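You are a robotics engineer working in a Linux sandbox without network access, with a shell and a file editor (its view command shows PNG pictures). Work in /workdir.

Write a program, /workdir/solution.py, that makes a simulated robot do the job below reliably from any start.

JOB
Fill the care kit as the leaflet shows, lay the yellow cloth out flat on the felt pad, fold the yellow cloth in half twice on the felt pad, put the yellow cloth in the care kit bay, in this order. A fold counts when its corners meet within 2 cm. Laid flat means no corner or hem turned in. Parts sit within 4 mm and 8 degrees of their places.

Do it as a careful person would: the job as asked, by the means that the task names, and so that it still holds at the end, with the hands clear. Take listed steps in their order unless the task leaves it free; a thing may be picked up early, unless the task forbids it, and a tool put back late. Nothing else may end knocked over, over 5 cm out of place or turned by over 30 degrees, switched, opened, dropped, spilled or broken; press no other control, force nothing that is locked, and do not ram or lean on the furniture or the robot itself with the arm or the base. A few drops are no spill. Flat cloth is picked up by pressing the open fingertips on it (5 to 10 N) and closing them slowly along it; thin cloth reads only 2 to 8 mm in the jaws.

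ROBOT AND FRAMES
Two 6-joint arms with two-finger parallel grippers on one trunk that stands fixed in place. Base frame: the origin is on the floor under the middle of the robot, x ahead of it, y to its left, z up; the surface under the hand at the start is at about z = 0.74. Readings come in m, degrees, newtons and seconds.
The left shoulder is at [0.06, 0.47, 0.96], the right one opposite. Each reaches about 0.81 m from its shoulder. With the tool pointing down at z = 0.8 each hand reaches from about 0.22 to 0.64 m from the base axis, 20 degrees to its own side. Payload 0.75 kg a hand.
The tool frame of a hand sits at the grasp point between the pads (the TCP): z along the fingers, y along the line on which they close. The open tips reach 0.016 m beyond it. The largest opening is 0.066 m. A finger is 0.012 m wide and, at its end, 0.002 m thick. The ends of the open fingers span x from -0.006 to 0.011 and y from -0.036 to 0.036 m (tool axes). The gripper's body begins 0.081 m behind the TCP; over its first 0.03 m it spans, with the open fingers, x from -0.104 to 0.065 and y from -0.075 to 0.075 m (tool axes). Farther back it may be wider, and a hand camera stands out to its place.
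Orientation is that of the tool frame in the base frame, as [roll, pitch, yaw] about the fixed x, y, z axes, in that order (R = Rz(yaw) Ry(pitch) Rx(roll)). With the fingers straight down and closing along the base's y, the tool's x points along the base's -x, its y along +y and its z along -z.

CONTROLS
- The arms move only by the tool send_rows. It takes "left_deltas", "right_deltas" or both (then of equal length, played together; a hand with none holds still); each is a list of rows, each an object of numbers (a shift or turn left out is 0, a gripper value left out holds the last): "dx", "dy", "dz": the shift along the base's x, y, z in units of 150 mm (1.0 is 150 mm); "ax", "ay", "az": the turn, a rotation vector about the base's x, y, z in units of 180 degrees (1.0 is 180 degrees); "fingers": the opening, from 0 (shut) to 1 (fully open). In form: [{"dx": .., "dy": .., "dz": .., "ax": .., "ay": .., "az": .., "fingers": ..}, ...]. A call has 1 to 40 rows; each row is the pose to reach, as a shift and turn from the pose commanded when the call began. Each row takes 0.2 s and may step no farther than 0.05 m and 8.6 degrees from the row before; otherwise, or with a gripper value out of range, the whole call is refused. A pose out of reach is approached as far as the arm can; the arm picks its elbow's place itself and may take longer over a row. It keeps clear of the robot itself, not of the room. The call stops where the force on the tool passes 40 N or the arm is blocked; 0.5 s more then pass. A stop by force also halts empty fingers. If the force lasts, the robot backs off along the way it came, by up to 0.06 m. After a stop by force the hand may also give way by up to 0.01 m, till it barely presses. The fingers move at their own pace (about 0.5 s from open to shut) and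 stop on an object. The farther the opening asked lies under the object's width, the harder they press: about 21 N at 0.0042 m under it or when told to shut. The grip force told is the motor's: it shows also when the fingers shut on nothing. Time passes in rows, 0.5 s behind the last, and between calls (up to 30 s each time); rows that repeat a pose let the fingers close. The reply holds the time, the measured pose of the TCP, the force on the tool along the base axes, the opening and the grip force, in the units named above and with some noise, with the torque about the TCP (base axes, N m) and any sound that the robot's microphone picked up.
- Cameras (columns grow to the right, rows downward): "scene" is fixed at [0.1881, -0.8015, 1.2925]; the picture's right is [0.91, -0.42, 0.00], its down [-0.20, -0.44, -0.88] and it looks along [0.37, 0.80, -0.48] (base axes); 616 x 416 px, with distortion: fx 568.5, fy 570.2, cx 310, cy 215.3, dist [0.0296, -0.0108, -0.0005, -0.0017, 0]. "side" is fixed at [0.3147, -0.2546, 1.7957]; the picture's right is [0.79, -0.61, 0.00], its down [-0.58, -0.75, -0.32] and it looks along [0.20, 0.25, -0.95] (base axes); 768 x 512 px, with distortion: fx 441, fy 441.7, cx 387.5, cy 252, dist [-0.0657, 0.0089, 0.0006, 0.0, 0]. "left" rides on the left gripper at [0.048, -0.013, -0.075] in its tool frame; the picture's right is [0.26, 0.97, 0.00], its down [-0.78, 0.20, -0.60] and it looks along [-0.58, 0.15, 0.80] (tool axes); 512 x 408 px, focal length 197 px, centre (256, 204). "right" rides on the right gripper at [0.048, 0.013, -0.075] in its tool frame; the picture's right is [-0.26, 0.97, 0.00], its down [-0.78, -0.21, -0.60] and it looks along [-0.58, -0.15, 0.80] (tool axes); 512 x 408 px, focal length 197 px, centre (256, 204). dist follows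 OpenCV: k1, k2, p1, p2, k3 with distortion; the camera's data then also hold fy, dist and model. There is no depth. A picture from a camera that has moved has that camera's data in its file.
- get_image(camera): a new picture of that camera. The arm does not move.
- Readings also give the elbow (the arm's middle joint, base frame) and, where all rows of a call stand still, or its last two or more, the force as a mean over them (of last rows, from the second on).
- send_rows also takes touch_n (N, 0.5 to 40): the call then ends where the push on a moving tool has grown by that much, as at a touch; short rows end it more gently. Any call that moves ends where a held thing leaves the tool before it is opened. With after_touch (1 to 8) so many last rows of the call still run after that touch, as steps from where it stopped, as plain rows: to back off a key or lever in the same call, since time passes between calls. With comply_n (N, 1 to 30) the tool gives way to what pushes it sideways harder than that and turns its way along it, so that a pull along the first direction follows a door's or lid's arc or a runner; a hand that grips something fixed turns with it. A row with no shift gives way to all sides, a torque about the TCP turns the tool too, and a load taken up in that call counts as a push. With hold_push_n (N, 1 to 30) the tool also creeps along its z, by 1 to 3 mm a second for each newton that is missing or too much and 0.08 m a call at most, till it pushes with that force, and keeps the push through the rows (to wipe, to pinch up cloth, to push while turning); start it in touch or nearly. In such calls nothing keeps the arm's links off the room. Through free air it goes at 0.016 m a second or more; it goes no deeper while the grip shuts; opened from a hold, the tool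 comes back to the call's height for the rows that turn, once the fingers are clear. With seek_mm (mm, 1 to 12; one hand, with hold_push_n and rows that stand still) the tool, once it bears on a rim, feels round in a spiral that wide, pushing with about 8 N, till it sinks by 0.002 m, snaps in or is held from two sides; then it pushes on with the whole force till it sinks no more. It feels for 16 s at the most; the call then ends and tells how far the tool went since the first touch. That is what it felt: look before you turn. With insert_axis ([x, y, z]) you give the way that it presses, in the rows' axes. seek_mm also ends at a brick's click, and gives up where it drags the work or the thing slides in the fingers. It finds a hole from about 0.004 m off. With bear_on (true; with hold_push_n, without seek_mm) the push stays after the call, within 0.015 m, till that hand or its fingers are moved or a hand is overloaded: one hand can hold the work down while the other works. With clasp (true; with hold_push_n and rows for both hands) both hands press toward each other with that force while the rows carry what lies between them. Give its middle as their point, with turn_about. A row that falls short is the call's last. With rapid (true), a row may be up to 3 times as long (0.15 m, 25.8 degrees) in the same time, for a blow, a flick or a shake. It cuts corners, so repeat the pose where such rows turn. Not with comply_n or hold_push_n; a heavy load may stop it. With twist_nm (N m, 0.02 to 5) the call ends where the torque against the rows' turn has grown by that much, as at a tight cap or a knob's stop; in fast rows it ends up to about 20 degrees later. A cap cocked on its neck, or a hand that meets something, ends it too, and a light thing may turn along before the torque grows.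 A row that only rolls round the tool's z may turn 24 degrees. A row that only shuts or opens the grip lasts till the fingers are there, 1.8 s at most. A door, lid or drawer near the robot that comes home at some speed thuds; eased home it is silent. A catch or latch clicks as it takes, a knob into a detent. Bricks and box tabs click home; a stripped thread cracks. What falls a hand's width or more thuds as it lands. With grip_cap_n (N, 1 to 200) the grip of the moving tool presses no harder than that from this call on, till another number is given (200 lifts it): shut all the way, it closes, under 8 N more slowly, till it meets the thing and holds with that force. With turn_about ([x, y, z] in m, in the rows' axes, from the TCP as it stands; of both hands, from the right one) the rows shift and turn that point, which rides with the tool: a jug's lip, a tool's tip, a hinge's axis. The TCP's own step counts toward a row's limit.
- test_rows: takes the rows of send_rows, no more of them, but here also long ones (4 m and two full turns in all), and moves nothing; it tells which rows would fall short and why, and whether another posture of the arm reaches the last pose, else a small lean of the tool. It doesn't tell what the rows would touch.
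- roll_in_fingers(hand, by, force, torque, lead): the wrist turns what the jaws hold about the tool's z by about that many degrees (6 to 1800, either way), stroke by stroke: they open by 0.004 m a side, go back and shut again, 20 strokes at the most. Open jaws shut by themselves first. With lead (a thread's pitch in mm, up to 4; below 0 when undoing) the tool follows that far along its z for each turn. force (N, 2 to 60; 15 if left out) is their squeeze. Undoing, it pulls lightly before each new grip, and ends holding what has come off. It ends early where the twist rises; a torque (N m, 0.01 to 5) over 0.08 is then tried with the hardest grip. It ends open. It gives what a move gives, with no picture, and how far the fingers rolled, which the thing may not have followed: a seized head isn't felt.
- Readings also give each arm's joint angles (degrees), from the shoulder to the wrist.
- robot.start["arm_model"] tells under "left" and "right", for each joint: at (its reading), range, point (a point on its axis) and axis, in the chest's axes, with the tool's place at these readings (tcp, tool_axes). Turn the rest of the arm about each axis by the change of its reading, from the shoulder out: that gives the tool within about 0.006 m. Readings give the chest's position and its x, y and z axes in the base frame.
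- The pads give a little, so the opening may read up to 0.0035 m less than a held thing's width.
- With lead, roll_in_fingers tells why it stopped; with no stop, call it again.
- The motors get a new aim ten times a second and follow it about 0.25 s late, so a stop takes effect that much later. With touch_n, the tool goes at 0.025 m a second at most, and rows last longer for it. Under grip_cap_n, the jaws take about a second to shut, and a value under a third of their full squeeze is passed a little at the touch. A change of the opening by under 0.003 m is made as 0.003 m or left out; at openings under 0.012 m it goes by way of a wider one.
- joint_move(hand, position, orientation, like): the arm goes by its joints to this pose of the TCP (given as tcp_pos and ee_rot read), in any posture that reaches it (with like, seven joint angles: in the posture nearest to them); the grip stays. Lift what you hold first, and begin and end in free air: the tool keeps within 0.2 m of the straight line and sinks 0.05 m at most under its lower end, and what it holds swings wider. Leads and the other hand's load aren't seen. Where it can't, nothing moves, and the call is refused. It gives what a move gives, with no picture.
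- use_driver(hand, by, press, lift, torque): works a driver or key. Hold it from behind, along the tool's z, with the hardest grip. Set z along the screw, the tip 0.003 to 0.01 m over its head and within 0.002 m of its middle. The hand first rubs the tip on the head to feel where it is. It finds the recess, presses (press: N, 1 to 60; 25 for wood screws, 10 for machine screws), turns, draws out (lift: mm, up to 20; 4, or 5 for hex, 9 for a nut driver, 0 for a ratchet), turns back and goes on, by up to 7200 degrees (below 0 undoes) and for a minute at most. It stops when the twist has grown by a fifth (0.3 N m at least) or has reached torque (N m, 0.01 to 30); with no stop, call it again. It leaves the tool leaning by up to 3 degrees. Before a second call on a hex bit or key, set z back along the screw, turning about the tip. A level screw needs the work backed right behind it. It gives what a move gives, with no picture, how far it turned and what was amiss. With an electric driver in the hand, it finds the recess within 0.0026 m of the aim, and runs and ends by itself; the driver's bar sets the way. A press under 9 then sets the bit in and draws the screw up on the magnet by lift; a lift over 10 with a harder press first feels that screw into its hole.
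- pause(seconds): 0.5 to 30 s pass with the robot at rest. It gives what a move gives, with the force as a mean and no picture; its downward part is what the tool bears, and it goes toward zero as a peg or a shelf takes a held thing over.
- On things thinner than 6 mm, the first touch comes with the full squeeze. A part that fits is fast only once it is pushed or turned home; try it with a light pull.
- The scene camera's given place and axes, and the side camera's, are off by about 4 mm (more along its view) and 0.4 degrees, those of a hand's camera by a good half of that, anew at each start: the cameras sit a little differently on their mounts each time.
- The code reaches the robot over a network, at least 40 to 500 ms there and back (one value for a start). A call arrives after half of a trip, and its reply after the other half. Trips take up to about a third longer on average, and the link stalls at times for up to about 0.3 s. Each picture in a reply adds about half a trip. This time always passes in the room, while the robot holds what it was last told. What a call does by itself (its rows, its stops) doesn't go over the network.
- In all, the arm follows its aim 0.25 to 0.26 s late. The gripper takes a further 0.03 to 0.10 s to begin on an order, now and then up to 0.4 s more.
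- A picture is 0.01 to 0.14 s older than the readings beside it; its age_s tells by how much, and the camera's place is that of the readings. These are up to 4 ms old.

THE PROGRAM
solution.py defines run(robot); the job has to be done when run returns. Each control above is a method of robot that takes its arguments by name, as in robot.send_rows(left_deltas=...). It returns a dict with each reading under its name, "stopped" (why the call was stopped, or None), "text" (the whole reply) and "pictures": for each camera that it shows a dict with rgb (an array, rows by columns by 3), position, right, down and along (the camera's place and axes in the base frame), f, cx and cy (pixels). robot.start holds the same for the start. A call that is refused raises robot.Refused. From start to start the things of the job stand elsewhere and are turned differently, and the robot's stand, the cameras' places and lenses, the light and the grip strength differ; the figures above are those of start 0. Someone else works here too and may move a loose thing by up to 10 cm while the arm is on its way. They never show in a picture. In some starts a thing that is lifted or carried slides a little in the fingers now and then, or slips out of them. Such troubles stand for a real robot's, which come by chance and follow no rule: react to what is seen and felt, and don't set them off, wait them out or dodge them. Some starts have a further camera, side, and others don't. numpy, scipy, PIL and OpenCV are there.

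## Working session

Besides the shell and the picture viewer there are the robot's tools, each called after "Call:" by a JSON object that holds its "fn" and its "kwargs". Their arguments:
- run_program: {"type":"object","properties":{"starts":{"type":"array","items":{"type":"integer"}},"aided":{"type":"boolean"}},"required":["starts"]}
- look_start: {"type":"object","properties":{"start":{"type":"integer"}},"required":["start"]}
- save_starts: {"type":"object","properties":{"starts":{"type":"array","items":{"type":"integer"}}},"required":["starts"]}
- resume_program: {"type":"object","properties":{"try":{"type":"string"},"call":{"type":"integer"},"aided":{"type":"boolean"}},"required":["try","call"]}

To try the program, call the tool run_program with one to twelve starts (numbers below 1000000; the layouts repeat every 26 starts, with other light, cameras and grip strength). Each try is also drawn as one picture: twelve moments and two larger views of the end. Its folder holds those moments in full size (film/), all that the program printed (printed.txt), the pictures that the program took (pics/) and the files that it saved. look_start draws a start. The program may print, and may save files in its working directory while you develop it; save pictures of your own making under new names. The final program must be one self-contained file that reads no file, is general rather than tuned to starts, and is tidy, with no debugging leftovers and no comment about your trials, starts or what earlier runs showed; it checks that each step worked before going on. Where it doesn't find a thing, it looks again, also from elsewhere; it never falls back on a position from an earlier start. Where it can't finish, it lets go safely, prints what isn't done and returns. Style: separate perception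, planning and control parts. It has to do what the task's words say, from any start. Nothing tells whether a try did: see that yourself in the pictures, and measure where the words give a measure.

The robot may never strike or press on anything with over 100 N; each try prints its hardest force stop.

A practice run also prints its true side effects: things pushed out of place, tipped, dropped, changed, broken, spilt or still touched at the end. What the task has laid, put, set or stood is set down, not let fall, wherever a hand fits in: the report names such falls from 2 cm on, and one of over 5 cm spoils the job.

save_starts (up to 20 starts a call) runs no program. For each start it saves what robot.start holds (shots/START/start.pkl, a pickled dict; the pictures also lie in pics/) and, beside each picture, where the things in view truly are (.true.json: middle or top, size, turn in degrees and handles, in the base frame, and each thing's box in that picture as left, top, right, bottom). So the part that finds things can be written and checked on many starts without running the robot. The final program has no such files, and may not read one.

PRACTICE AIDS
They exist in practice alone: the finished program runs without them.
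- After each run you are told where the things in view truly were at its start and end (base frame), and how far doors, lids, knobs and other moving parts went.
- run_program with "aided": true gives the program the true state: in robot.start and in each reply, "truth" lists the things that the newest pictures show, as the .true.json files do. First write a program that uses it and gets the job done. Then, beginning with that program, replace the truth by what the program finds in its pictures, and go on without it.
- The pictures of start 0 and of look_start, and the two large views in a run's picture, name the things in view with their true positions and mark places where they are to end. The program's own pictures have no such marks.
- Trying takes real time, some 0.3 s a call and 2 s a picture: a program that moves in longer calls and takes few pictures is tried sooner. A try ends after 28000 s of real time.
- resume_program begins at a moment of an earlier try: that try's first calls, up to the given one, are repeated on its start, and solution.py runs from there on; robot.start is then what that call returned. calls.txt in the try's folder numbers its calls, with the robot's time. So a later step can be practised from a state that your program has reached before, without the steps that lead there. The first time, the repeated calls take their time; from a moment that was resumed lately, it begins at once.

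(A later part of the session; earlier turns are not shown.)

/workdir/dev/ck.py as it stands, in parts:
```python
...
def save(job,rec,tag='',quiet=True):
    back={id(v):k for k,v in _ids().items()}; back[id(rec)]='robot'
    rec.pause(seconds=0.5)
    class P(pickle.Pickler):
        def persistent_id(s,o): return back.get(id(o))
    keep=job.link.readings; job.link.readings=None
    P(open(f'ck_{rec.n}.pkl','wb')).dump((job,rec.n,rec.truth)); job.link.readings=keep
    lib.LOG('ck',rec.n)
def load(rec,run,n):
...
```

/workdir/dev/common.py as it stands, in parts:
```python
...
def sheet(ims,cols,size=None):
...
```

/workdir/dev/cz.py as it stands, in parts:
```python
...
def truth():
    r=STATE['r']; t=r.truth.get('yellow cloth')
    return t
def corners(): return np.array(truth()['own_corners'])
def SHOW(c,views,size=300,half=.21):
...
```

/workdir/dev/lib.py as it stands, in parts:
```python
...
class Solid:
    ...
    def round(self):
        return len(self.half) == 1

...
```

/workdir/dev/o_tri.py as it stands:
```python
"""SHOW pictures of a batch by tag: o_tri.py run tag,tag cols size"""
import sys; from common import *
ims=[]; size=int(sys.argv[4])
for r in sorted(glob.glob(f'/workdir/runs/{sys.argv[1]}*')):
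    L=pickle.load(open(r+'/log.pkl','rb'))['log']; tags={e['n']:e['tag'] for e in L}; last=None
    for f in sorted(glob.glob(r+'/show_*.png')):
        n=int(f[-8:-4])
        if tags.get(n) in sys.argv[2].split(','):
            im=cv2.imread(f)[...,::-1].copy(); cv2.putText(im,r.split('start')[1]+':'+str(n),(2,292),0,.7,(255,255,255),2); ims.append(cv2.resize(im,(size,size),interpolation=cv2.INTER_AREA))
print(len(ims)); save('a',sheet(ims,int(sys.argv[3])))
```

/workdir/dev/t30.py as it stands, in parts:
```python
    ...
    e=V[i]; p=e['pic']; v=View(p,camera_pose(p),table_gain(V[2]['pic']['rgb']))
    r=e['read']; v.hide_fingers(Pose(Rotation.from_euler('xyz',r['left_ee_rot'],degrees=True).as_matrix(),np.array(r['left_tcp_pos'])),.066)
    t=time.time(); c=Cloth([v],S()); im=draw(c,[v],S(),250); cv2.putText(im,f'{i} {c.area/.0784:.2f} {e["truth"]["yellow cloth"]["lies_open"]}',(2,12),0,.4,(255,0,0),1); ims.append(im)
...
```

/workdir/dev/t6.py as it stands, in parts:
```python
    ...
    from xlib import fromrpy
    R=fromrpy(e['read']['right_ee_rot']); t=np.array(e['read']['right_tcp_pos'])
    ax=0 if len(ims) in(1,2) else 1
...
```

View /workdir/view/a.png

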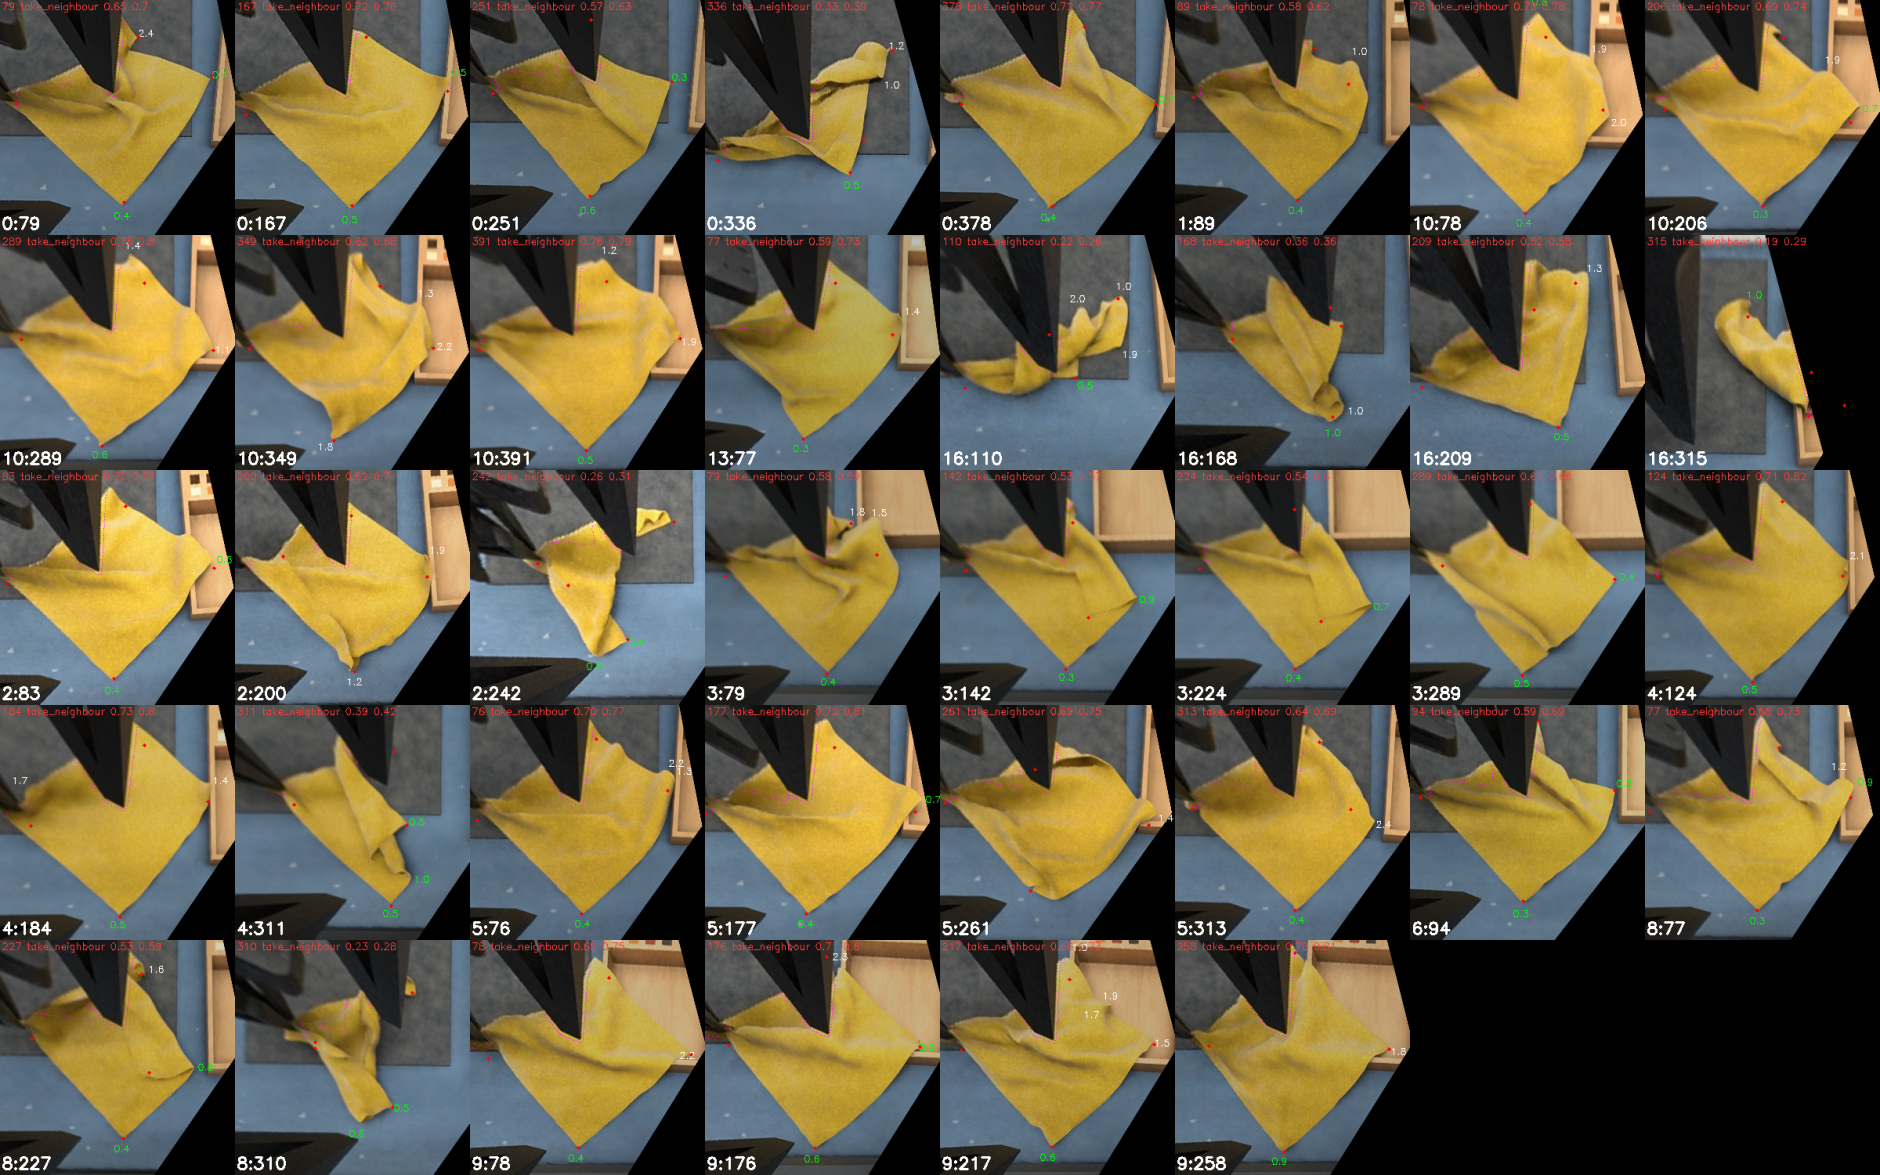

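```bash
cd /workdir; for s in 0 2 5 8; do echo == $s; grep -A12 "take_neighbour" runs/100_start$s/log.txt | grep -E "lane|choose|pinch|MISHAP" | head -9; done; grep -h shape runs/100_start{1,6,13}/log.txt | cut -c1-130
```

```text
== 0
lane [0.359 0.071 0.743] 55 0.0
lane [0.359 0.071 0.743] 55 0.0
  choose 7.4 [[77.0, 66.0, 46.0, -37.0, 44.0, 65.0]]
  pinch right None [-4, 4, -2] [3.0, -10.0, 38.0] gap 0.0
  pinch right 0.4 [-5, 4, -2] [13.0, -5.0, 17.0] gap 0.0
  pinch right 0.5 [-5, 4, -2] [3.0, -11.0, 44.0] gap 0.0
MISHAP the cloth is not in the fingers
lane [0.359 0.07  0.743] 55 0.0
lane [0.369 0.06  0.743] 55 0.0
== 2
lane [0.352 0.071 0.743] 56 0.8
lane [0.352 0.071 0.743] 56 0.8
  choose 7.5 [[79.0, 67.0, 45.0, -38.0, 47.0, 69.0]]
  pinch right 0.5 [-3, 0, -2] [2.0, -9.0, 50.0] gap 0.0
  pinch right 0.5 [-3, 0, -2] [3.0, -9.0, 53.0] gap 0.0
  pinch right 0.4 [-3, 2, -2] [4.0, -10.0, 53.0] gap 0.0
MISHAP the cloth is not in the fingers
lane [0.342 0.08  0.743] 56 0.7
lane [0.342 0.08  0.743] 56 0.7
== 5
lane [0.364 0.062 0.743] 54 0.0
lane [0.364 0.062 0.743] 54 0.0
  choose 7.8 [[78.0, 67.0, 46.0, -42.0, 48.0, 74.0]]
  pinch right None [1, -4, -2] [3.0, -8.0, 54.0] gap 0.0
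  pinch right 0.4 [0, -4, -2] [4.0, -9.0, 56.0] gap 0.0
  pinch right 0.4 [0, -5, -2] [3.0, -10.0, 56.0] gap 0.0
MISHAP the cloth is not in the fingers
lane [0.363 0.062 0.743] 54 0.0
lane [0.363 0.062 0.743] 54 0.0
== 8
lane [0.344 0.075 0.743] 54 0.7
lane [0.344 0.075 0.743] 54 0.7
  choose 8.6 [[81.0, 67.0, 48.0, -49.0, 46.0, 80.0]]
  pinch right None [2, 0, -2] [5.0, -7.0, 66.0] gap 0.0
  pinch right 1.8 [2, 0, -2] [8.0, -8.0, 66.0] gap 0.0
  pinch right 1.8 [2, 0, -2] [7.0, -11.0, 65.0] gap 0.0
MISHAP the cloth is not in the fingers
lane [0.354 0.075 0.743] 54 0.6
lane [0.354 0.075 0.743] 54 0.6
shape 0.206 [117. 191.] [86, 136, 109, 136] 0.72 [1.1, 2.0, 2.2, 2.6] (0.2, [[0, 0, 0], [55, -70, 0], [-25, -19, 25], [107, 103, 4
shape 0.958 [281. 280.] [268, 263, 273, 273] 0.95 [0.6, 0.8, 1.4, 0.5] (0.97, [[0, 0, 0], [257, -21, -1], [272, -277, -1], [4, -27
shape 0.975 [283. 280.] [271, 278, 268, 274] 0.97 [0.5, 0.8, 0.9, 0.4] (0.97, [[0, 0, 0], [269, -7, -2], [266, -283, -2], [-3, -27
shape 0.207 [117. 190.] [85, 141, 108, 135] 0.73 [1.3, 2.1, 2.0, 2.3] (0.2, [[0, 0, 0], [55, -70, 0], [-25, -19, 25], [107, 103, 4
shape 0.9 [276. 274.] [267, 246, 268, 274] 0.93 [0.4, 0.6, 1.1, 0.5] (0.9, [[0, 0, 0], [-24, 243, -10], [-260, 269, -13], [-261, -
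shape 0.933 [281. 277.] [254, 268, 277, 272] 0.94 [0.3, 0.6, 1.2, 0.3] (0.94, [[0, 0, 0], [20, 263, 7], [-244, 279, -13], [-246, 8
shape 0.986 [282. 279.] [274, 269, 278, 272] 0.98 [0.3, 0.6, 1.1, 0.3] (0.98, [[0, 0, 0], [-3, 265, 7], [-267, 273, -13], [-265, 2
shape 0.204 [116. 190.] [86, 136, 109, 133] 0.73 [1.2, 1.8, 2.1, 2.5] (0.2, [[0, 0, 0], [55, -70, 0], [-25, -19, 25], [107, 103, 4
shape 0.964 [282. 279.] [267, 251, 281, 273] 0.96 [0.7, 0.4, 1.5, 0.4] (0.98, [[0, 0, 0], [2, 246, -3], [-253, 291, -2], [-264, 20
shape 0.981 [282. 279.] [272, 259, 278, 273] 0.98 [0.3, 0.5, 2.3, 0.4] (1.0, [[0, 0, 0], [18, 260, -3], [-240, 304, -3], [-268, 31
shape 0.97 [283. 279.] [268, 263, 283, 274] 0.96 [0.6, 0.5, 0.5, 0.3] (0.99, [[0, 0, 0], [24, 256, -3], [-238, 306, -3], [-264, 34
```

```bash
cd /workdir; grep -h -B1 -E "pinch right" runs/09[5-9]*/log.txt runs/100*/log.txt | grep -A1 choose | grep -v "^--" | paste - - | grep -v "\], \[" | sed -E 's/ +/ /g' | awk '{print $3,$4,$5,$6,$7,$8, $(NF-2), $NF}' | sort -u | sort -t'[' -k3 -n | tail -45; ls runs/100_start0; cat dev/film.py
```

```text
[[67.0, 66.0, 47.0, -33.0, 35.0, 51.0]] 2.0] 0.0032
[[73.0, 67.0, 41.0, -28.0, 60.0, 71.0]] 5.0] 0.0027
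[[73.0, 67.0, 48.0, -44.0, 35.0, 66.0]] 5.0] 0.0024
[[75.0, 66.0, 48.0, -41.0, 37.0, 63.0]] 5.0] 0.0027
[[77.0, 66.0, 46.0, -37.0, 44.0, 65.0]] 38.0] 0.0
[[77.0, 67.0, 45.0, -34.0, 42.0, 59.0]] 48.0] 0.0
[[78.0, 66.0, 46.0, -38.0, 46.0, 68.0]] 53.0] 0.0
[[78.0, 66.0, 48.0, -42.0, 38.0, 65.0]] 56.0] 0.0
[[78.0, 66.0, 48.0, -42.0, 39.0, 66.0]] 56.0] 0.0
[[78.0, 67.0, 44.0, -35.0, 49.0, 66.0]] 45.0] 0.0
[[79.0, 67.0, 44.0, -35.0, 49.0, 66.0]] 51.0] 0.0
[[79.0, 67.0, 45.0, -38.0, 47.0, 69.0]] 50.0] 0.0
calls.txt
ck_109.pkl
ck_197.pkl
ck_25.pkl
ck_281.pkl
ck_408.pkl
ck_409.pkl
film
film.png
log.pkl
log.txt
pics
printed.txt
show_0029.png
show_0059.png
show_0079.png
show_0112.png
show_0143.png
show_0167.png
show_0200.png
show_0229.png
show_0251.png
show_0284.png
show_0314.png
show_0336.png
show_0357.png
show_0378.png
solution.py
"""film frames: film.py run idx,idx cols [width]"""
import sys; from common import *
r=sorted(glob.glob('/workdir/runs/*'))[-1] if sys.argv[1]=='last' else '/workdir/runs/'+sys.argv[1]
fs=sorted(glob.glob(r+'/film/*')); w=int(sys.argv[4]) if len(sys.argv)>4 else 400
ims=[cv2.imread(fs[int(i)])[...,::-1] for i in sys.argv[2].split(',')]
save('a',sheet([cv2.resize(i,(w,w*2//3),interpolation=cv2.INTER_AREA) for i in ims],int(sys.argv[3])))
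```

```bash
cd /workdir; cat dev/src/a_geometry.py; cat dev/src/d_planning.py
```

```text
import itertools
import re
from contextlib import suppress
from dataclasses import dataclass

import cv2
import numpy as np
from scipy import ndimage
from scipy.optimize import linear_sum_assignment
from scipy.spatial.distance import cdist
from scipy.spatial.transform import Rotation

# ======================================================================================
# Geometry and kinematics
# ======================================================================================

UP = np.array([0.0, 0.0, 1.0])
DEG = np.pi / 180


def unit(v):
    v = np.asarray(v, float)
    return v / (np.linalg.norm(v, axis=-1, keepdims=True) + 1e-12)


def wrap(angle, period=2 * np.pi):
    return (angle + period / 2) % period - period / 2


def _plane_turn(angle, i, j):
    angle = np.asarray(angle, float)
    R = np.zeros(angle.shape + (3, 3))
    R[..., 3 - i - j, 3 - i - j] = 1
    R[..., i, i] = R[..., j, j] = np.cos(angle)
    R[..., j, i] = np.sin(angle)
    R[..., i, j] = -np.sin(angle)
    return R


def rot_y(angle):
    return _plane_turn(angle, 2, 0)


def rot_z(angle):
    return _plane_turn(angle, 0, 1)


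def rot_exp(vector):
    return Rotation.from_rotvec(vector).as_matrix()


def rot_log(R):
    return Rotation.from_matrix(R).as_rotvec()


def heading_vector(angle):
    return np.array([np.cos(angle), np.sin(angle), 0.0])


def tool_rotation(heading, lean):
    """Fingers down, closing level and across `heading`, their tips swung toward it by `lean`."""
    return rot_z(heading) @ rot_y(np.pi - np.asarray(lean, float))


@dataclass
class Pose:
    R: np.ndarray
    p: np.ndarray

    def __matmul__(self, other):
        return Pose(self.R @ other.R, self.R @ other.p + self.p)

    def inverse(self):
        return Pose(self.R.T, -self.R.T @ self.p)

    def apply(self, points):
        return np.asarray(points) @ self.R.T + self.p

    def local(self, points):
        return (np.asarray(points) - self.p) @ self.R

    def shifted(self, shift):
        return Pose(self.R, self.p + shift)

    def raised(self, height):
        return self.shifted(UP * height)

    def nudged(self, step):
        """Turned about its own origin by step[:3] and shifted by step[3:], in the parent's axes."""
        return Pose(rot_exp(step[:3]) @ self.R, self.p + step[3:])

    def step_to(self, other):
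        return np.r_[rot_log(other.R @ self.R.T), other.p - self.p]

    @property
    def yaw(self):
        return np.arctan2(self.R[1, 0], self.R[0, 0])


def upright(x, y, z, yaw=0.0):
    return Pose(rot_z(yaw), np.array([x, y, z], float))


def freedom(pose, turns=(), shifts=(), pivot=None):
    """Nudges of a pose, one a column: turns about axes through a pivot, and shifts."""
    arm = np.zeros(3) if pivot is None else pose.p - pivot
    columns = [np.r_[turn, np.cross(turn, arm)] for turn in turns]
    return np.array(columns + [np.r_[0, 0, 0, shift] for shift in shifts]).T


def sliding(pose, shift, turn):
    """The freedom of a thing that rests on a level surface."""
    return freedom(pose, [UP * turn], np.eye(3)[:2] * shift)


class Kinematics:
    """One arm: waist, shoulder, elbow and a spherical wrist. Joint values are its readings in radians."""

    JOINTS = [0, 1, 3, 4, 5, 6]
    REACH = 0.600
    EASY = np.array([0, 0, 0, 0, 1.0, 0])      # picks the posture with the wrist bent downward

    def __init__(self, model, chest):
        points = np.array(model["point"]) + chest
        self.side = float(np.sign(model["axis"][0][2]))
        self.shoulder = points[1]
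        upper = points[3] - points[1]
        self.upper = np.linalg.norm(upper)
        self.fore = np.linalg.norm(points[5] - points[3])
        self.hand = np.linalg.norm(np.array(model["tcp"]) + chest - points[5])
        outward = upper @ heading_vector(self.side * model["at"][0] * DEG)
        self.crook = np.arctan2(outward, upper[2]) - model["at"][1] * DEG
        self.limits = np.array(model["range"])[self.JOINTS] * DEG

    def chain(self, q):
        """Joint axes, points on them, tool rotation and TCP, for one posture or an array of them."""
        q = np.asarray(q, float)
        waist = rot_z(self.side * q[..., 0])
        upper = waist @ rot_y(q[..., 1] + self.crook)
        fore = waist @ rot_y(q[..., 1] + q[..., 2])
        rolled = fore @ rot_z(self.side * q[..., 3])
        tool = rolled @ rot_y(q[..., 4]) @ rot_z(self.side * q[..., 5])
        elbow = self.shoulder + self.upper * upper[..., 2]
        wrist = elbow + self.fore * fore[..., 2]
        shoulder = np.broadcast_to(self.shoulder, elbow.shape)
        axes = [self.side * waist[..., 2], waist[..., 1], waist[..., 1],
                self.side * fore[..., 2], rolled[..., 1], self.side * tool[..., 2]]
        points = [shoulder, shoulder, elbow, wrist, wrist, wrist]
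        return np.stack(axes, -2), np.stack(points, -2), tool, wrist + self.hand * tool[..., 2]

    def forward(self, q):
        return Pose(*self.chain(q)[2:])

    def jacobian(self, q):
        axes, points, _, tcp = self.chain(q)
        return np.vstack([axes.T, np.cross(axes, tcp - points).T])

    def postures(self, R, p):
        """Both elbow-up postures for tool poses, shape (..., 2, 6), and the wrist's distance from the shoulder."""
        w = p - self.hand * R[..., 2] - self.shoulder
        azimuth = np.arctan2(w[..., 1], w[..., 0])
        span = np.linalg.norm(w, axis=-1)
        cosine = (span ** 2 - self.upper ** 2 - self.fore ** 2) / (2 * self.upper * self.fore)
        bend = np.arccos(np.clip(cosine, -1, 1))
        upper = np.arctan2(np.hypot(w[..., 0], w[..., 1]), w[..., 2]) - np.arctan2(
            self.fore * np.sin(bend), self.upper + self.fore * np.cos(bend))
        M = np.swapaxes(rot_z(azimuth) @ rot_y(upper + bend), -1, -2) @ R
        pitch = np.arccos(np.clip(M[..., 2, 2], -1, 1))
        roll = np.arctan2(M[..., 1, 2], M[..., 0, 2])
        spin = np.arctan2(M[..., 2, 1], -M[..., 2, 0])
        arm = [self.side * azimuth, upper - self.crook, bend + self.crook]
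        plain = np.stack(arm + [self.side * roll, pitch, self.side * spin], -1)
        flipped = np.stack(arm + [wrap(self.side * roll + np.pi), -pitch, wrap(self.side * spin + np.pi)], -1)
        return np.stack([plain, flipped], -2), span

    def within_limits(self, q, margin=3 * DEG):
        return np.all((q > self.limits[:, 0] + margin) & (q < self.limits[:, 1] - margin), axis=-1)

    def inverse(self, pose, near, reach=REACH, margin=3 * DEG):
        """The posture for a pose that lies nearest to `near`, or None where there is none."""
        options, span = self.postures(pose.R, pose.p)
        options = [q for q in options if self.within_limits(q, margin)]
        if span > reach or not options:
            return None
        return min(options, key=lambda q: np.abs(q - near).sum())

    def gravity_torque(self, q):
        axes, points, _, tcp = self.chain(q)
        links = [(0.8, (points[1] + points[2]) / 2, 2), (0.75, (points[2] + points[3]) / 2, 3),
                 (0.6, (points[3] + tcp) / 2, 6)]
        torque = np.zeros(6)
        for mass, centre, carriers in links:
            torque[:carriers] -= 9.81 * mass * (axes * np.cross(centre - points, UP)).sum(1)[:carriers]
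        return torque


# ======================================================================================
# Planning: clearances, grasps and places to look from
# ======================================================================================

CLEAR_HEIGHT = TABLE + 0.115      # over everything on the table but the leaflet


def _wireframe(corners, spacing):
    """Points on all lines between corners."""
    points = [np.linspace(a, b, int(np.linalg.norm(b - a) / spacing) + 2) for a, b in itertools.combinations(corners, 2)]
    points = np.vstack(points)
    return points[np.unique(np.round(points / spacing), axis=0, return_index=True)[1]]


FINGER_POINTS = np.vstack([FINGER[0], _wireframe(FINGER[0], 0.005), _wireframe(FINGER[1][:6], 0.012)])
BODY_POINTS = np.vstack([_wireframe(np.array(list(itertools.product(*box.T))), 0.022) for box in GRIPPER]
                        + [list(itertools.product(*box.T)) for box in GRIPPER])


def finger_points(gap):
    return np.vstack([(FINGER_POINTS + [0, gap / 2, 0]) * [1, side, 1] for side in (1, -1)])


class Limb:
    """An arm where it stands, as a thing for the other one to keep clear of."""

    def __init__(self, hand):
        _, joints, _, _ = hand.kin.chain(hand.posture)
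        self.balls = np.vstack([hand.pose.apply(BALLS[:, :3]), np.linspace(joints[2], joints[3], 8)])
        self.radii = np.r_[BALLS[:, 3], np.full(8, FOREARM_RADIUS)] + 0.01
        self.middle, self.extent = joints[3], 0.35

    def distance(self, points):
        return (np.linalg.norm(points[..., None, :] - self.balls, axis=-1) - self.radii).min(-1)


def room(points, things):
    """How far points are from the table and the things."""
    free = points[..., 2] - TABLE
    for thing in things:
        near = np.linalg.norm(points - thing.middle, axis=-1) < thing.extent + 0.07
        free[near] = np.minimum(free[near], thing.distance(points[near]))
    return np.minimum(free, 0.07)


def clearance(kin, postures, gap, things, target=None):
    """For each posture, how far the arm keeps from the things. The fingers may be close to the target."""
    _, joints, R, tcp = kin.chain(postures)
    around = [*things, target] if target else things
    fingers = room(finger_points(gap) @ R.swapaxes(-1, -2) + tcp[:, None], things).min(1)
    body = room(BODY_POINTS @ R.swapaxes(-1, -2) + tcp[:, None], around).min(1)
    forearm = room(np.linspace(joints[:, 2], joints[:, 3], 8, axis=1), around).min(1) - FOREARM_RADIUS
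    return np.min([fingers, body - 0.004, forearm], axis=0)


def lowest(pose, gap=OPENING, held=None):
    """The height of the lowest point of the gripper and of a thing that it holds."""
    points = [finger_points(gap), BODY_POINTS] + ([held.pose.apply(held.shape.corners)] if held else [])
    return pose.apply(np.vstack(points))[:, 2].min()


def aloft(pose, held=None):
    """The pose raised till the hand can travel over everything."""
    return pose.raised(max(0.0, CLEAR_HEIGHT - lowest(pose, held=held)))


def workable(kin, R, p):
    """For many poses: the handier posture, and how awkward it is (infinite where there is none)."""
    options, span = kin.postures(R, p)
    strain = (np.abs(options[..., 3]) / (70 * DEG)) ** 2 + (np.abs(options[..., 5]) / (140 * DEG)) ** 4
    strain += np.maximum(0, 30 - np.abs(options[..., 4]) / DEG) / 10
    strain += (np.maximum(0, span - 0.57)[..., None] / 0.016) ** 2
    strain[~kin.within_limits(options) | (span > kin.REACH)[..., None] | (np.abs(options[..., 4]) < 10 * DEG)] = np.inf
    choice = np.argmin(strain, axis=-1)
    rows = np.arange(len(choice))
    return options[rows, choice], strain[rows, choice]


@dataclass
class Grasp:
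    """A way to hold a part. Grasps of the same `hold` sit alike on the part, but for its symmetry."""

    arm: object
    hold: tuple
    tool: Pose
    posture: np.ndarray
    width: float
    gap: float
    cost: float


def grasps(arm, part, pose, things, spares):
    """All ways in which an arm can hold a part at a pose, the fingers open beyond it by one of the spares."""
    azimuths = range(0, 360, 10 if part.shape.round else 90)
    ways = np.array(list(itertools.product(azimuths, range(0, 91, 5), part.grips)))
    R = pose.R @ tool_rotation(ways[:, 0] * DEG, ways[:, 1] * DEG)
    p = pose.apply(UP * ways[:, 2:]) - R @ PADS
    postures, costs = workable(arm.kin, R, p)
    raised, raised_costs = workable(arm.kin, R, p + UP * 0.08)
    costs += (np.maximum(0, np.abs(ways[:, 1] - 15) - 8) / 24) ** 2 + 20 * (ways[:, 2] - part.grips[0])
    usable = np.isfinite(costs + raised_costs) & (np.abs(raised - postures).max(1) < 50 * DEG) & (np.abs(R[:, 2, 1]) < 0.2)
    widths = np.round([part.width(azimuth * DEG, height) for azimuth, _, height in ways], 4)
    found = []
    for width in set(widths[usable]):
        left = np.flatnonzero(usable & (widths == width))
        for rank, spare in enumerate(spares):
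            gap = min(width + spare, OPENING)
            free = clearance(arm.kin, postures[left], gap, things, Thing(part.shape, pose)) if len(left) else np.zeros(0)
            fits = free > (0.0012 if spare == spares[-1] else 0.003)
            for i, space in zip(left[fits], free[fits]):
                facing = round(ways[i, 0] % (part.symmetry / DEG)) if part.symmetry else 0
                cost = costs[i] + max(0, 0.010 - space) / 0.006 + rank + 15 * width
                found.append(Grasp(arm, (arm.hand, facing, *ways[i, 1:]), Pose(R[i], p[i]), postures[i], width, gap, cost))
            left = left[~fits]
    return found


def pair_up(picks, places):
    """The cheapest pick and place that hold the part in the same way, as (cost, pick, place), or None."""
    picks, places = ({grasp.hold: grasp for grasp in sorted(options, key=lambda grasp: -grasp.cost)}
                     for options in (picks, places))
    pairs = [(picks[hold].cost + places[hold].cost, picks[hold], places[hold]) for hold in picks.keys() & places.keys()]
    return min(pairs, key=lambda pair: pair[0], default=None)


PICK_SPARE, PLACE_SPARE = (0.022, 0.010), (0.014, 0.005)


def plan_carry(arms, part, start, goal, things):
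    """The next carry of a part toward its goal, as (pick, place, the pose that it is set down in).

    Where no one grasp does for both ends, the part is first stood on a free spot of the table."""
    picks = [grasp for arm in arms for grasp in grasps(arm, part, start, things, PICK_SPARE)]
    places = [grasp for arm in arms for grasp in grasps(arm, part, goal, things, PLACE_SPARE)]
    if not picks or not places:
        return None
    direct = pair_up(picks, places)
    if direct and direct[0] < 16:
        return direct[1], direct[2], goal
    plans = [(direct[0] - 6, direct[1], direct[2], goal)] if direct else []
    first, second = (min(options, key=lambda grasp: grasp.cost).arm for options in (picks, places))
    spots = np.array(list(itertools.product(np.arange(0.30, 0.68, 0.02), np.arange(-0.46, 0.46, 0.02), [TABLE + 0.002])))
    space = np.min([thing.distance(spots) for thing in things], axis=0) - part.shape.radius
    stretch = np.max([np.linalg.norm(spots - arm.kin.shoulder, axis=1) for arm in (first, second)], axis=0)
    merit = np.where(space > 0.015, np.minimum(space, 0.07) - np.maximum(stretch, 0.55), -np.inf)
    for _ in range(4):
        spot = spots[np.argmax(merit)]
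        merit[np.linalg.norm(spots - spot, axis=1) < 0.05] = -np.inf
        for yaw in np.arange(0, max(part.symmetry, 0.1), 22.5 * DEG):
            relay = upright(spot[0], spot[1], TABLE, yaw)
            there = pair_up(picks, grasps(first, part, relay, things, PICK_SPARE))
            onward = there and pair_up(grasps(second, part, relay, things, PICK_SPARE), places)
            if onward:
                plans.append((there[0] + onward[0], there[1], there[2], relay))
    return min(plans, key=lambda plan: plan[0])[1:] if plans else None


def hover_pose(kin, grasp, things):
    """Where to wait before a grasp: over it, and drawn back as far as lets the camera see the part."""
    for back in (0.04, 0.03, 0.02, 0.01):
        pose = grasp.tool.shifted(UP * (0.03 + 0.04 - back) - back * grasp.tool.R[:, 2])
        posture = kin.inverse(pose, grasp.posture)
        if posture is not None and clearance(kin, posture[None], grasp.gap, things)[0] > 0.006:
            return pose
    return grasp.tool.raised(0.06)


def viewpoint(arm, target, distance, turn=0.0, lean=5 * DEG, things=()):
    """A posture, near the wished one, whose camera sees a target over the fingers."""
    outward = target - arm.kin.shoulder
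    ways = np.array(list(itertools.product(np.arange(-120, 121, 10) * DEG, np.arange(-20, 71, 5) * DEG,
                                           distance * np.array([0.8, 0.9, 1, 1.15, 1.3, 1.6, 2]))))
    R = tool_rotation(np.arctan2(outward[1], outward[0]) + ways[:, 0], ways[:, 1])
    sight = arm.mount.R @ unit([0, -0.45, 1])
    p = target - R @ arm.mount.p - (R @ sight) * ways[:, 2:]
    postures, costs = workable(arm.kin, R, p)
    costs = 0.3 * costs + ((ways[:, 0] - turn) / 0.4) ** 2 + ((ways[:, 1] - lean) / 0.25) ** 2
    costs += (np.log(ways[:, 2] / distance) / 0.15) ** 2
    for i in np.argsort(costs)[:np.isfinite(costs).sum()]:
        if lowest(Pose(R[i], p[i])) > CLEAR_HEIGHT and clearance(arm.kin, postures[i:i + 1], OPENING, things)[0] > 0.025:
            return postures[i]
    return None


def route(kin, start, end, things, held=None):
    """The postures to swing through so that the arm, and what it holds, stay clear of the things."""
    def free(a, b):
        postures = np.linspace(a, b, int(np.abs(b - a).max() / (4 * DEG)) + 3)
        space = clearance(kin, postures, OPENING, things)
        if held:
            _, _, R, tcp = kin.chain(postures)
            load = held.pose.apply(held.shape.corners[::3]) @ R.swapaxes(-1, -2) + tcp[:, None]
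            space = np.minimum(space, room(load, things).min(1))
        return space.min() - min(0.015, space[0] - 0.002, space[-1] - 0.002)

    if free(start, end) >= 0:
        return [end]
    lifts = itertools.product(np.arange(0, 31, 6) * DEG, np.arange(-20, 21, 10) * DEG)
    vias = [(start + end) / 2 + [0, -shoulder, elbow, 0, 0, 0] for shoulder, elbow in lifts]
    vias = [via for via in vias if kin.within_limits(via) and via[2] > kin.crook + 15 * DEG]
    return [max(vias, key=lambda via: min(0, free(start, via), free(via, end))), end]
```

```bash
cd /workdir; python dev/o_tri.py 100 lay_flat 5 300; for f in runs/100*/log.txt; do grep -B9 "no corner is caught" $f | grep -E "catch |caught |by rows|STOP|choose" | cut -c1-110 | tr '\n' '|'; echo; done
```

```text
10


  choose 2.4 [[68.0, 49.0, 43.0, -80.0, 61.0, 86.0]]|  catch [ 0.052  0.002 -0.277] [-1. -2.  0.] [-1, 7, 30]|  caught 0.0 [-6, 1, 24]|  choose 2.4 [[68.0, 48.0, 45.0, -80.0, 61.0, 87.0]]|  catch [ 0.047  0.002 -0.272] [0. 1. 0.] [-6, 4, 36]|  caught 0.0 [-4, 0, 32]|  choose 2.4 [[65.0, 47.0, 45.0, -72.0, 48.0, 79.0]]|  catch [ 0.066  0.02  -0.288] [-11. -13.  11.] [12, 22, 20]|  caught 0.0 [-18, 16, 24]|

  choose 0.2 [[14.0, 48.0, 74.0, -2.0, 59.0, -75.0]]|  choose 2.2 [[34.0, 29.0, 116.0, -29.0, 23.0, -118.0]]|
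  choose 0.0 [[51.0, 27.0, 118.0, -0.0, 35.0, 8.0]]|  choose 1.8 [[39.0, 29.0, 115.0, -31.0, 26.0, -107.0]]|  choose 0.0 [[42.0, 26.0, 121.0, 0.0, 34.0, -32.0]]|

  choose 2.6 [[71.0, 43.0, 52.0, -81.0, 67.0, 91.0]]|  catch [ 0.017 -0.019 -0.264] [-1. -7.  1.] [9, 17, 34]|  caught 0.0 [4, 13, 32]|  choose 2.8 [[73.0, 42.0, 54.0, -81.0, 73.0, 93.0]]|  catch [ 0.005 -0.037 -0.264] [ 0. -0.  0.] [0, 0, 34]|  caught 0.0 [4, 2, 31]|  choose 2.5 [[70.0, 47.0, 49.0, -82.0, 60.0, 91.0]]|  catch [ 0.028  0.01  -0.287] [-13. -39.  22.] [22, 46, 11]|  caught 0.0 [10, 16, 28]|


  choose 0.5 [[51.0, 31.0, 111.0, 13.0, 39.0, 86.0]]|  choose 2.5 [[64.0, 47.0, 46.0, -72.0, 48.0, 80.0]]|  catch [ 0.079  0.009 -0.294] [-17. -27.  19.] [19, 33, 8]|  caught 0.0 [-7, 15, 19]|  choose 2.4 [[67.0, 45.0, 49.0, -81.0, 61.0, 89.0]]|  catch [ 0.056 -0.017 -0.269] [0. 0. 0.] [-3, 8, 33]|  caught 0.0 [-4, 11, 28]|  catch [-0.038 -0.078 -0.143] [-54.  15.   9.] [13, -38, 11]|  caught 0.0 [-31, -22, 17]|  by rows refused: it found no way there; nothing moved [ 83.   8.  81. -79.  68.  85.] [ 24.  17.  69.  58.  |  choose 2.1 [[71.0, 16.0, 72.0, -77.0, 59.0, 82.0]]|  catch [-0.023 -0.081 -0.14 ] [-40.  33.   7.] [28, -41, 13]|  caught 0.0 [-5, -4, 20]|  choose 2.2 [[75.0, 18.0, 72.0, -78.0, 58.0, 84.0]]|  catch [-0.05  -0.052 -0.157] [-42.  -6.  -3.] [0, -15, -3]|  caught 0.0 [-32, -18, -11]|
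```

View /workdir/view/a.png

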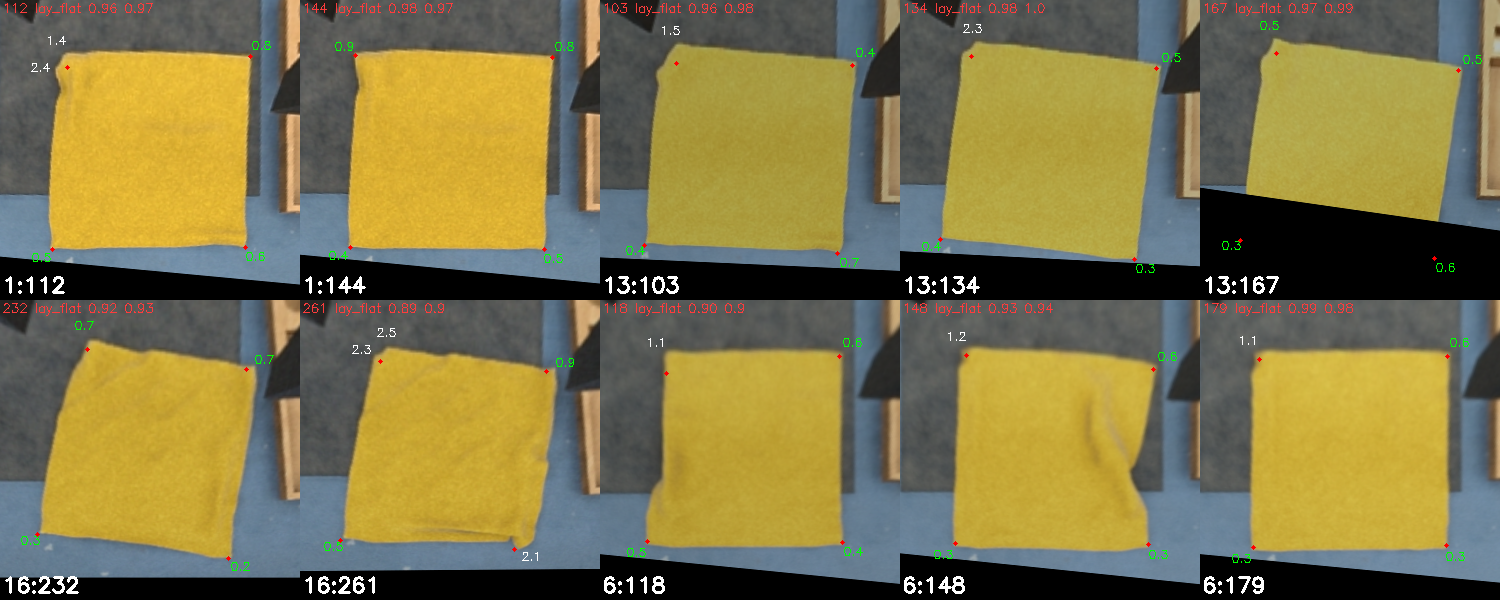

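```bash
cd /workdir; cat dev/raw.py; cat dev/rec.py; grep -A8 "lay_flat" runs/100_start13/log.txt | cut -c1-220 | head -24
```

```text
"""raw pictures by call number or tag: raw.py run sel,sel cols [width]"""
import sys; from common import *
runs=sorted(glob.glob('/workdir/runs/*'))[-1:] if sys.argv[1]=='last' else sum([sorted(glob.glob(f"/workdir/runs/{r}"+("" if "start" in r else "*"))) for r in sys.argv[1].split(',')],[])
w=int(sys.argv[4]) if len(sys.argv)>4 else 400; ims=[]
for r in runs:
  for e in pickle.load(open(r+'/log.pkl','rb'))['log']:
    if str(e['n']) in sys.argv[2].split(',') or e['tag'] in sys.argv[2].split(','):
        im=e['pic']['rgb']
        if os.environ.get('CROP'): im=eval('im['+os.environ['CROP']+']')
        im=cv2.resize(im,(w,w*im.shape[0]//im.shape[1]),interpolation=cv2.INTER_AREA); cv2.putText(im,f"{os.path.basename(r).replace('start','')} {e['n']} {e['cam']} {e['tag']}",(4,14),0,.45,(255,0,0),1); ims.append(im)
h=max(i.shape[0] for i in ims); ims=[np.pad(i,((0,h-i.shape[0]),(0,0),(0,0))) for i in ims]
b=sheet(ims,int(sys.argv[3]))
if os.environ.get('ADD'):
    a=cv2.imread('/workdir/view/a.png')[...,::-1]; b=np.vstack([np.pad(i,((0,0),(0,max(a.shape[1],b.shape[1])-i.shape[1]),(0,0))) for i in (a,b)])
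save('a',b)
"""recording wrapper round the robot (development only)"""
import pickle,time,numpy as np
MODEL=pickle.load(open('/workdir/shots/0/start.pkl','rb'))['arm_model']
class Rec:
    def __init__(s,robot):
        s._r=robot; s.Refused=robot.Refused; s.start=robot.start; s.log=[]; s.n=0; s.truth={}; s.last={k:v for k,v in robot.start.items() if k!='pictures'}; s.t0=time.time(); s.tag=''
        s._t(robot.start)
    def _t(s,r):
        for t in r.get('truth') or []: s.truth[t['name']]=t
    def __getattr__(s,name):
        f=getattr(s._r,name)
        def g(**kw):
            s.n+=1; r=f(**kw); s._t(r)
            if name=='get_image':
                c=kw['camera']; s.log.append(dict(cam=c,pic=r['pictures'][c],read=s.last,truth=dict(s.truth),tag=s.tag,n=s.n))
            else: s.last={k:v for k,v in r.items() if k not in('pictures','truth')}
            return r
        return g
    def done(s,**extra):
        pickle.dump(dict(start=s.start,log=s.log,**extra),open('log.pkl','wb')); print('real',round(time.time()-s.t0),'sim',s.last['clock'],'calls',s.n,'pics',len(s.log))
[86] t=140 lay_flat
lane [0.346 0.153 0.743] -5 3.4
  span 0.203
lane [0.346 0.163 0.743] -5 3.3
ck 99
shape 0.964 [282. 279.] [267, 251, 281, 273] 0.96 [0.7, 0.4, 1.5, 0.4] (0.98, [[0, 0, 0], [2, 246, -3], [-253, 291, -2], [-264, 20, -3]], [246, 259, 265, 271, 349, 386])
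  choose 0.4 [[59.0, 61.0, 48.0, -5.0, 59.0, 23.0], [32.0, 28.0, 116.0, 5.0, 29.0, -23.0]]
   reg right tray r0 sup 0.75 n 53 chi 1.4
  pinch right 0.2 [-16, -22, -18] [-1.0, 4.0, 4.0] gap 0.0019
--
[117] t=196 lay_flat
lane [0.346 0.153 0.743] -5 3.4
  span 0.208
lane [0.346 0.163 0.743] -5 3.3
ck 130
shape 0.981 [282. 279.] [272, 259, 278, 273] 0.98 [0.3, 0.5, 2.3, 0.4] (1.0, [[0, 0, 0], [18, 260, -3], [-240, 304, -3], [-268, 31, -5]], [261, 262, 270, 274, 366, 387])
  choose 0.4 [[61.0, 61.0, 48.0, -4.0, 59.0, 20.0], [32.0, 30.0, 112.0, 1.0, 37.0, -13.0]]
   reg right tray r0 sup 0.68 n 46 chi 2.2
  pinch right 0.4 [-20, -30, -21] [0.0, 4.0, 3.0] gap 0.0024
--
[148] t=253 lay_flat
lane [0.346 0.153 0.743] -5 3.4
  span 0.208
lane [0.346 0.163 0.743] -5 3.3
```

```bash
cd /workdir; cat > dev/o_hang.py <<'E'
import sys; from common import *
ims=[]
for s in sys.argv[2].split(','):
  L=pickle.load(open(f'/workdir/runs/{sys.argv[1]}_start{s}/log.pkl','rb'))['log']
  for a,e in zip(L,L[1:]):
    if a['tag']=='hang' and e['tag']=='lay_flat':
        im=a['pic']['rgb']; hsv=cv2.cvtColor(im,cv2.COLOR_RGB2HSV); m=((hsv[...,0]>18)&(hsv[...,0]<35)&(hsv[...,1]>150)).astype(np.uint8)
        n,lab,st,c=cv2.connectedComponentsWithStats(m); k=1+np.argmax(st[1:,4]); x,y=c[k].astype(int); im=np.pad(im,((100,100),(100,100),(0,0)))[y+20:y+180,x+30:x+170]
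        im=cv2.resize(im,(280,320),interpolation=cv2.INTER_CUBIC); cv2.putText(im,f"{s} {a['n']}",(4,14),0,.5,(255,0,0),1); ims.append(im)
        K=np.array(a['truth']['yellow cloth']['own_corners']) if 'yellow cloth' in a['truth'] else None
        print(s,a['n'],(K*1000).round().astype(int).tolist(),np.round(a['read']['left_tcp_pos'],3),np.round(a['read']['right_tcp_pos'],3))
save('a',sheet(ims,5))
E
python dev/o_hang.py 100 1,13,6,16
```

```text
1 99 [[625, 283, 1035], [622, 264, 826], [623, 26, 786], [620, 30, 1018]] [0.63  0.256 1.043] [0.62  0.035 1.04 ]
1 131 [[628, 294, 1042], [632, 275, 840], [632, 58, 774], [613, 33, 1026]] [0.633 0.271 1.05 ] [0.62  0.045 1.038]
13 90 [[690, 37, 786], [663, 236, 827], [682, 279, 1030], [649, 31, 1009]] [0.672 0.245 1.04 ] [0.65  0.027 1.038]
13 121 [[692, 39, 785], [677, 258, 830], [670, 282, 1039], [643, 21, 1016]] [0.68  0.253 1.044] [0.651 0.026 1.04 ]
13 152 [[702, 44, 784], [677, 251, 835], [672, 285, 1035], [644, 26, 1019]] [0.676 0.255 1.042] [0.653 0.027 1.037]
6 105 [[621, 29, 781], [644, 261, 807], [648, 279, 1027], [613, 25, 1018]] [0.627 0.247 1.04 ] [0.622 0.029 1.036]
6 135 [[641, 17, 827], [676, 273, 840], [628, 291, 1029], [608, 36, 1021]] [0.631 0.263 1.05 ] [0.622 0.042 1.042]
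6 166 [[621, 43, 802], [675, 299, 829], [627, 292, 1020], [612, 42, 1022]] [0.631 0.263 1.041] [0.622 0.042 1.044]
16 219 [[611, 334, 1038], [577, 85, 1021], [596, 81, 814], [613, 292, 807]] [0.62  0.305 1.039] [0.593 0.084 1.043]
16 248 [[609, 341, 1037], [583, 94, 1024], [604, 81, 822], [632, 314, 825]] [0.621 0.307 1.042] [0.596 0.09  1.049]
```

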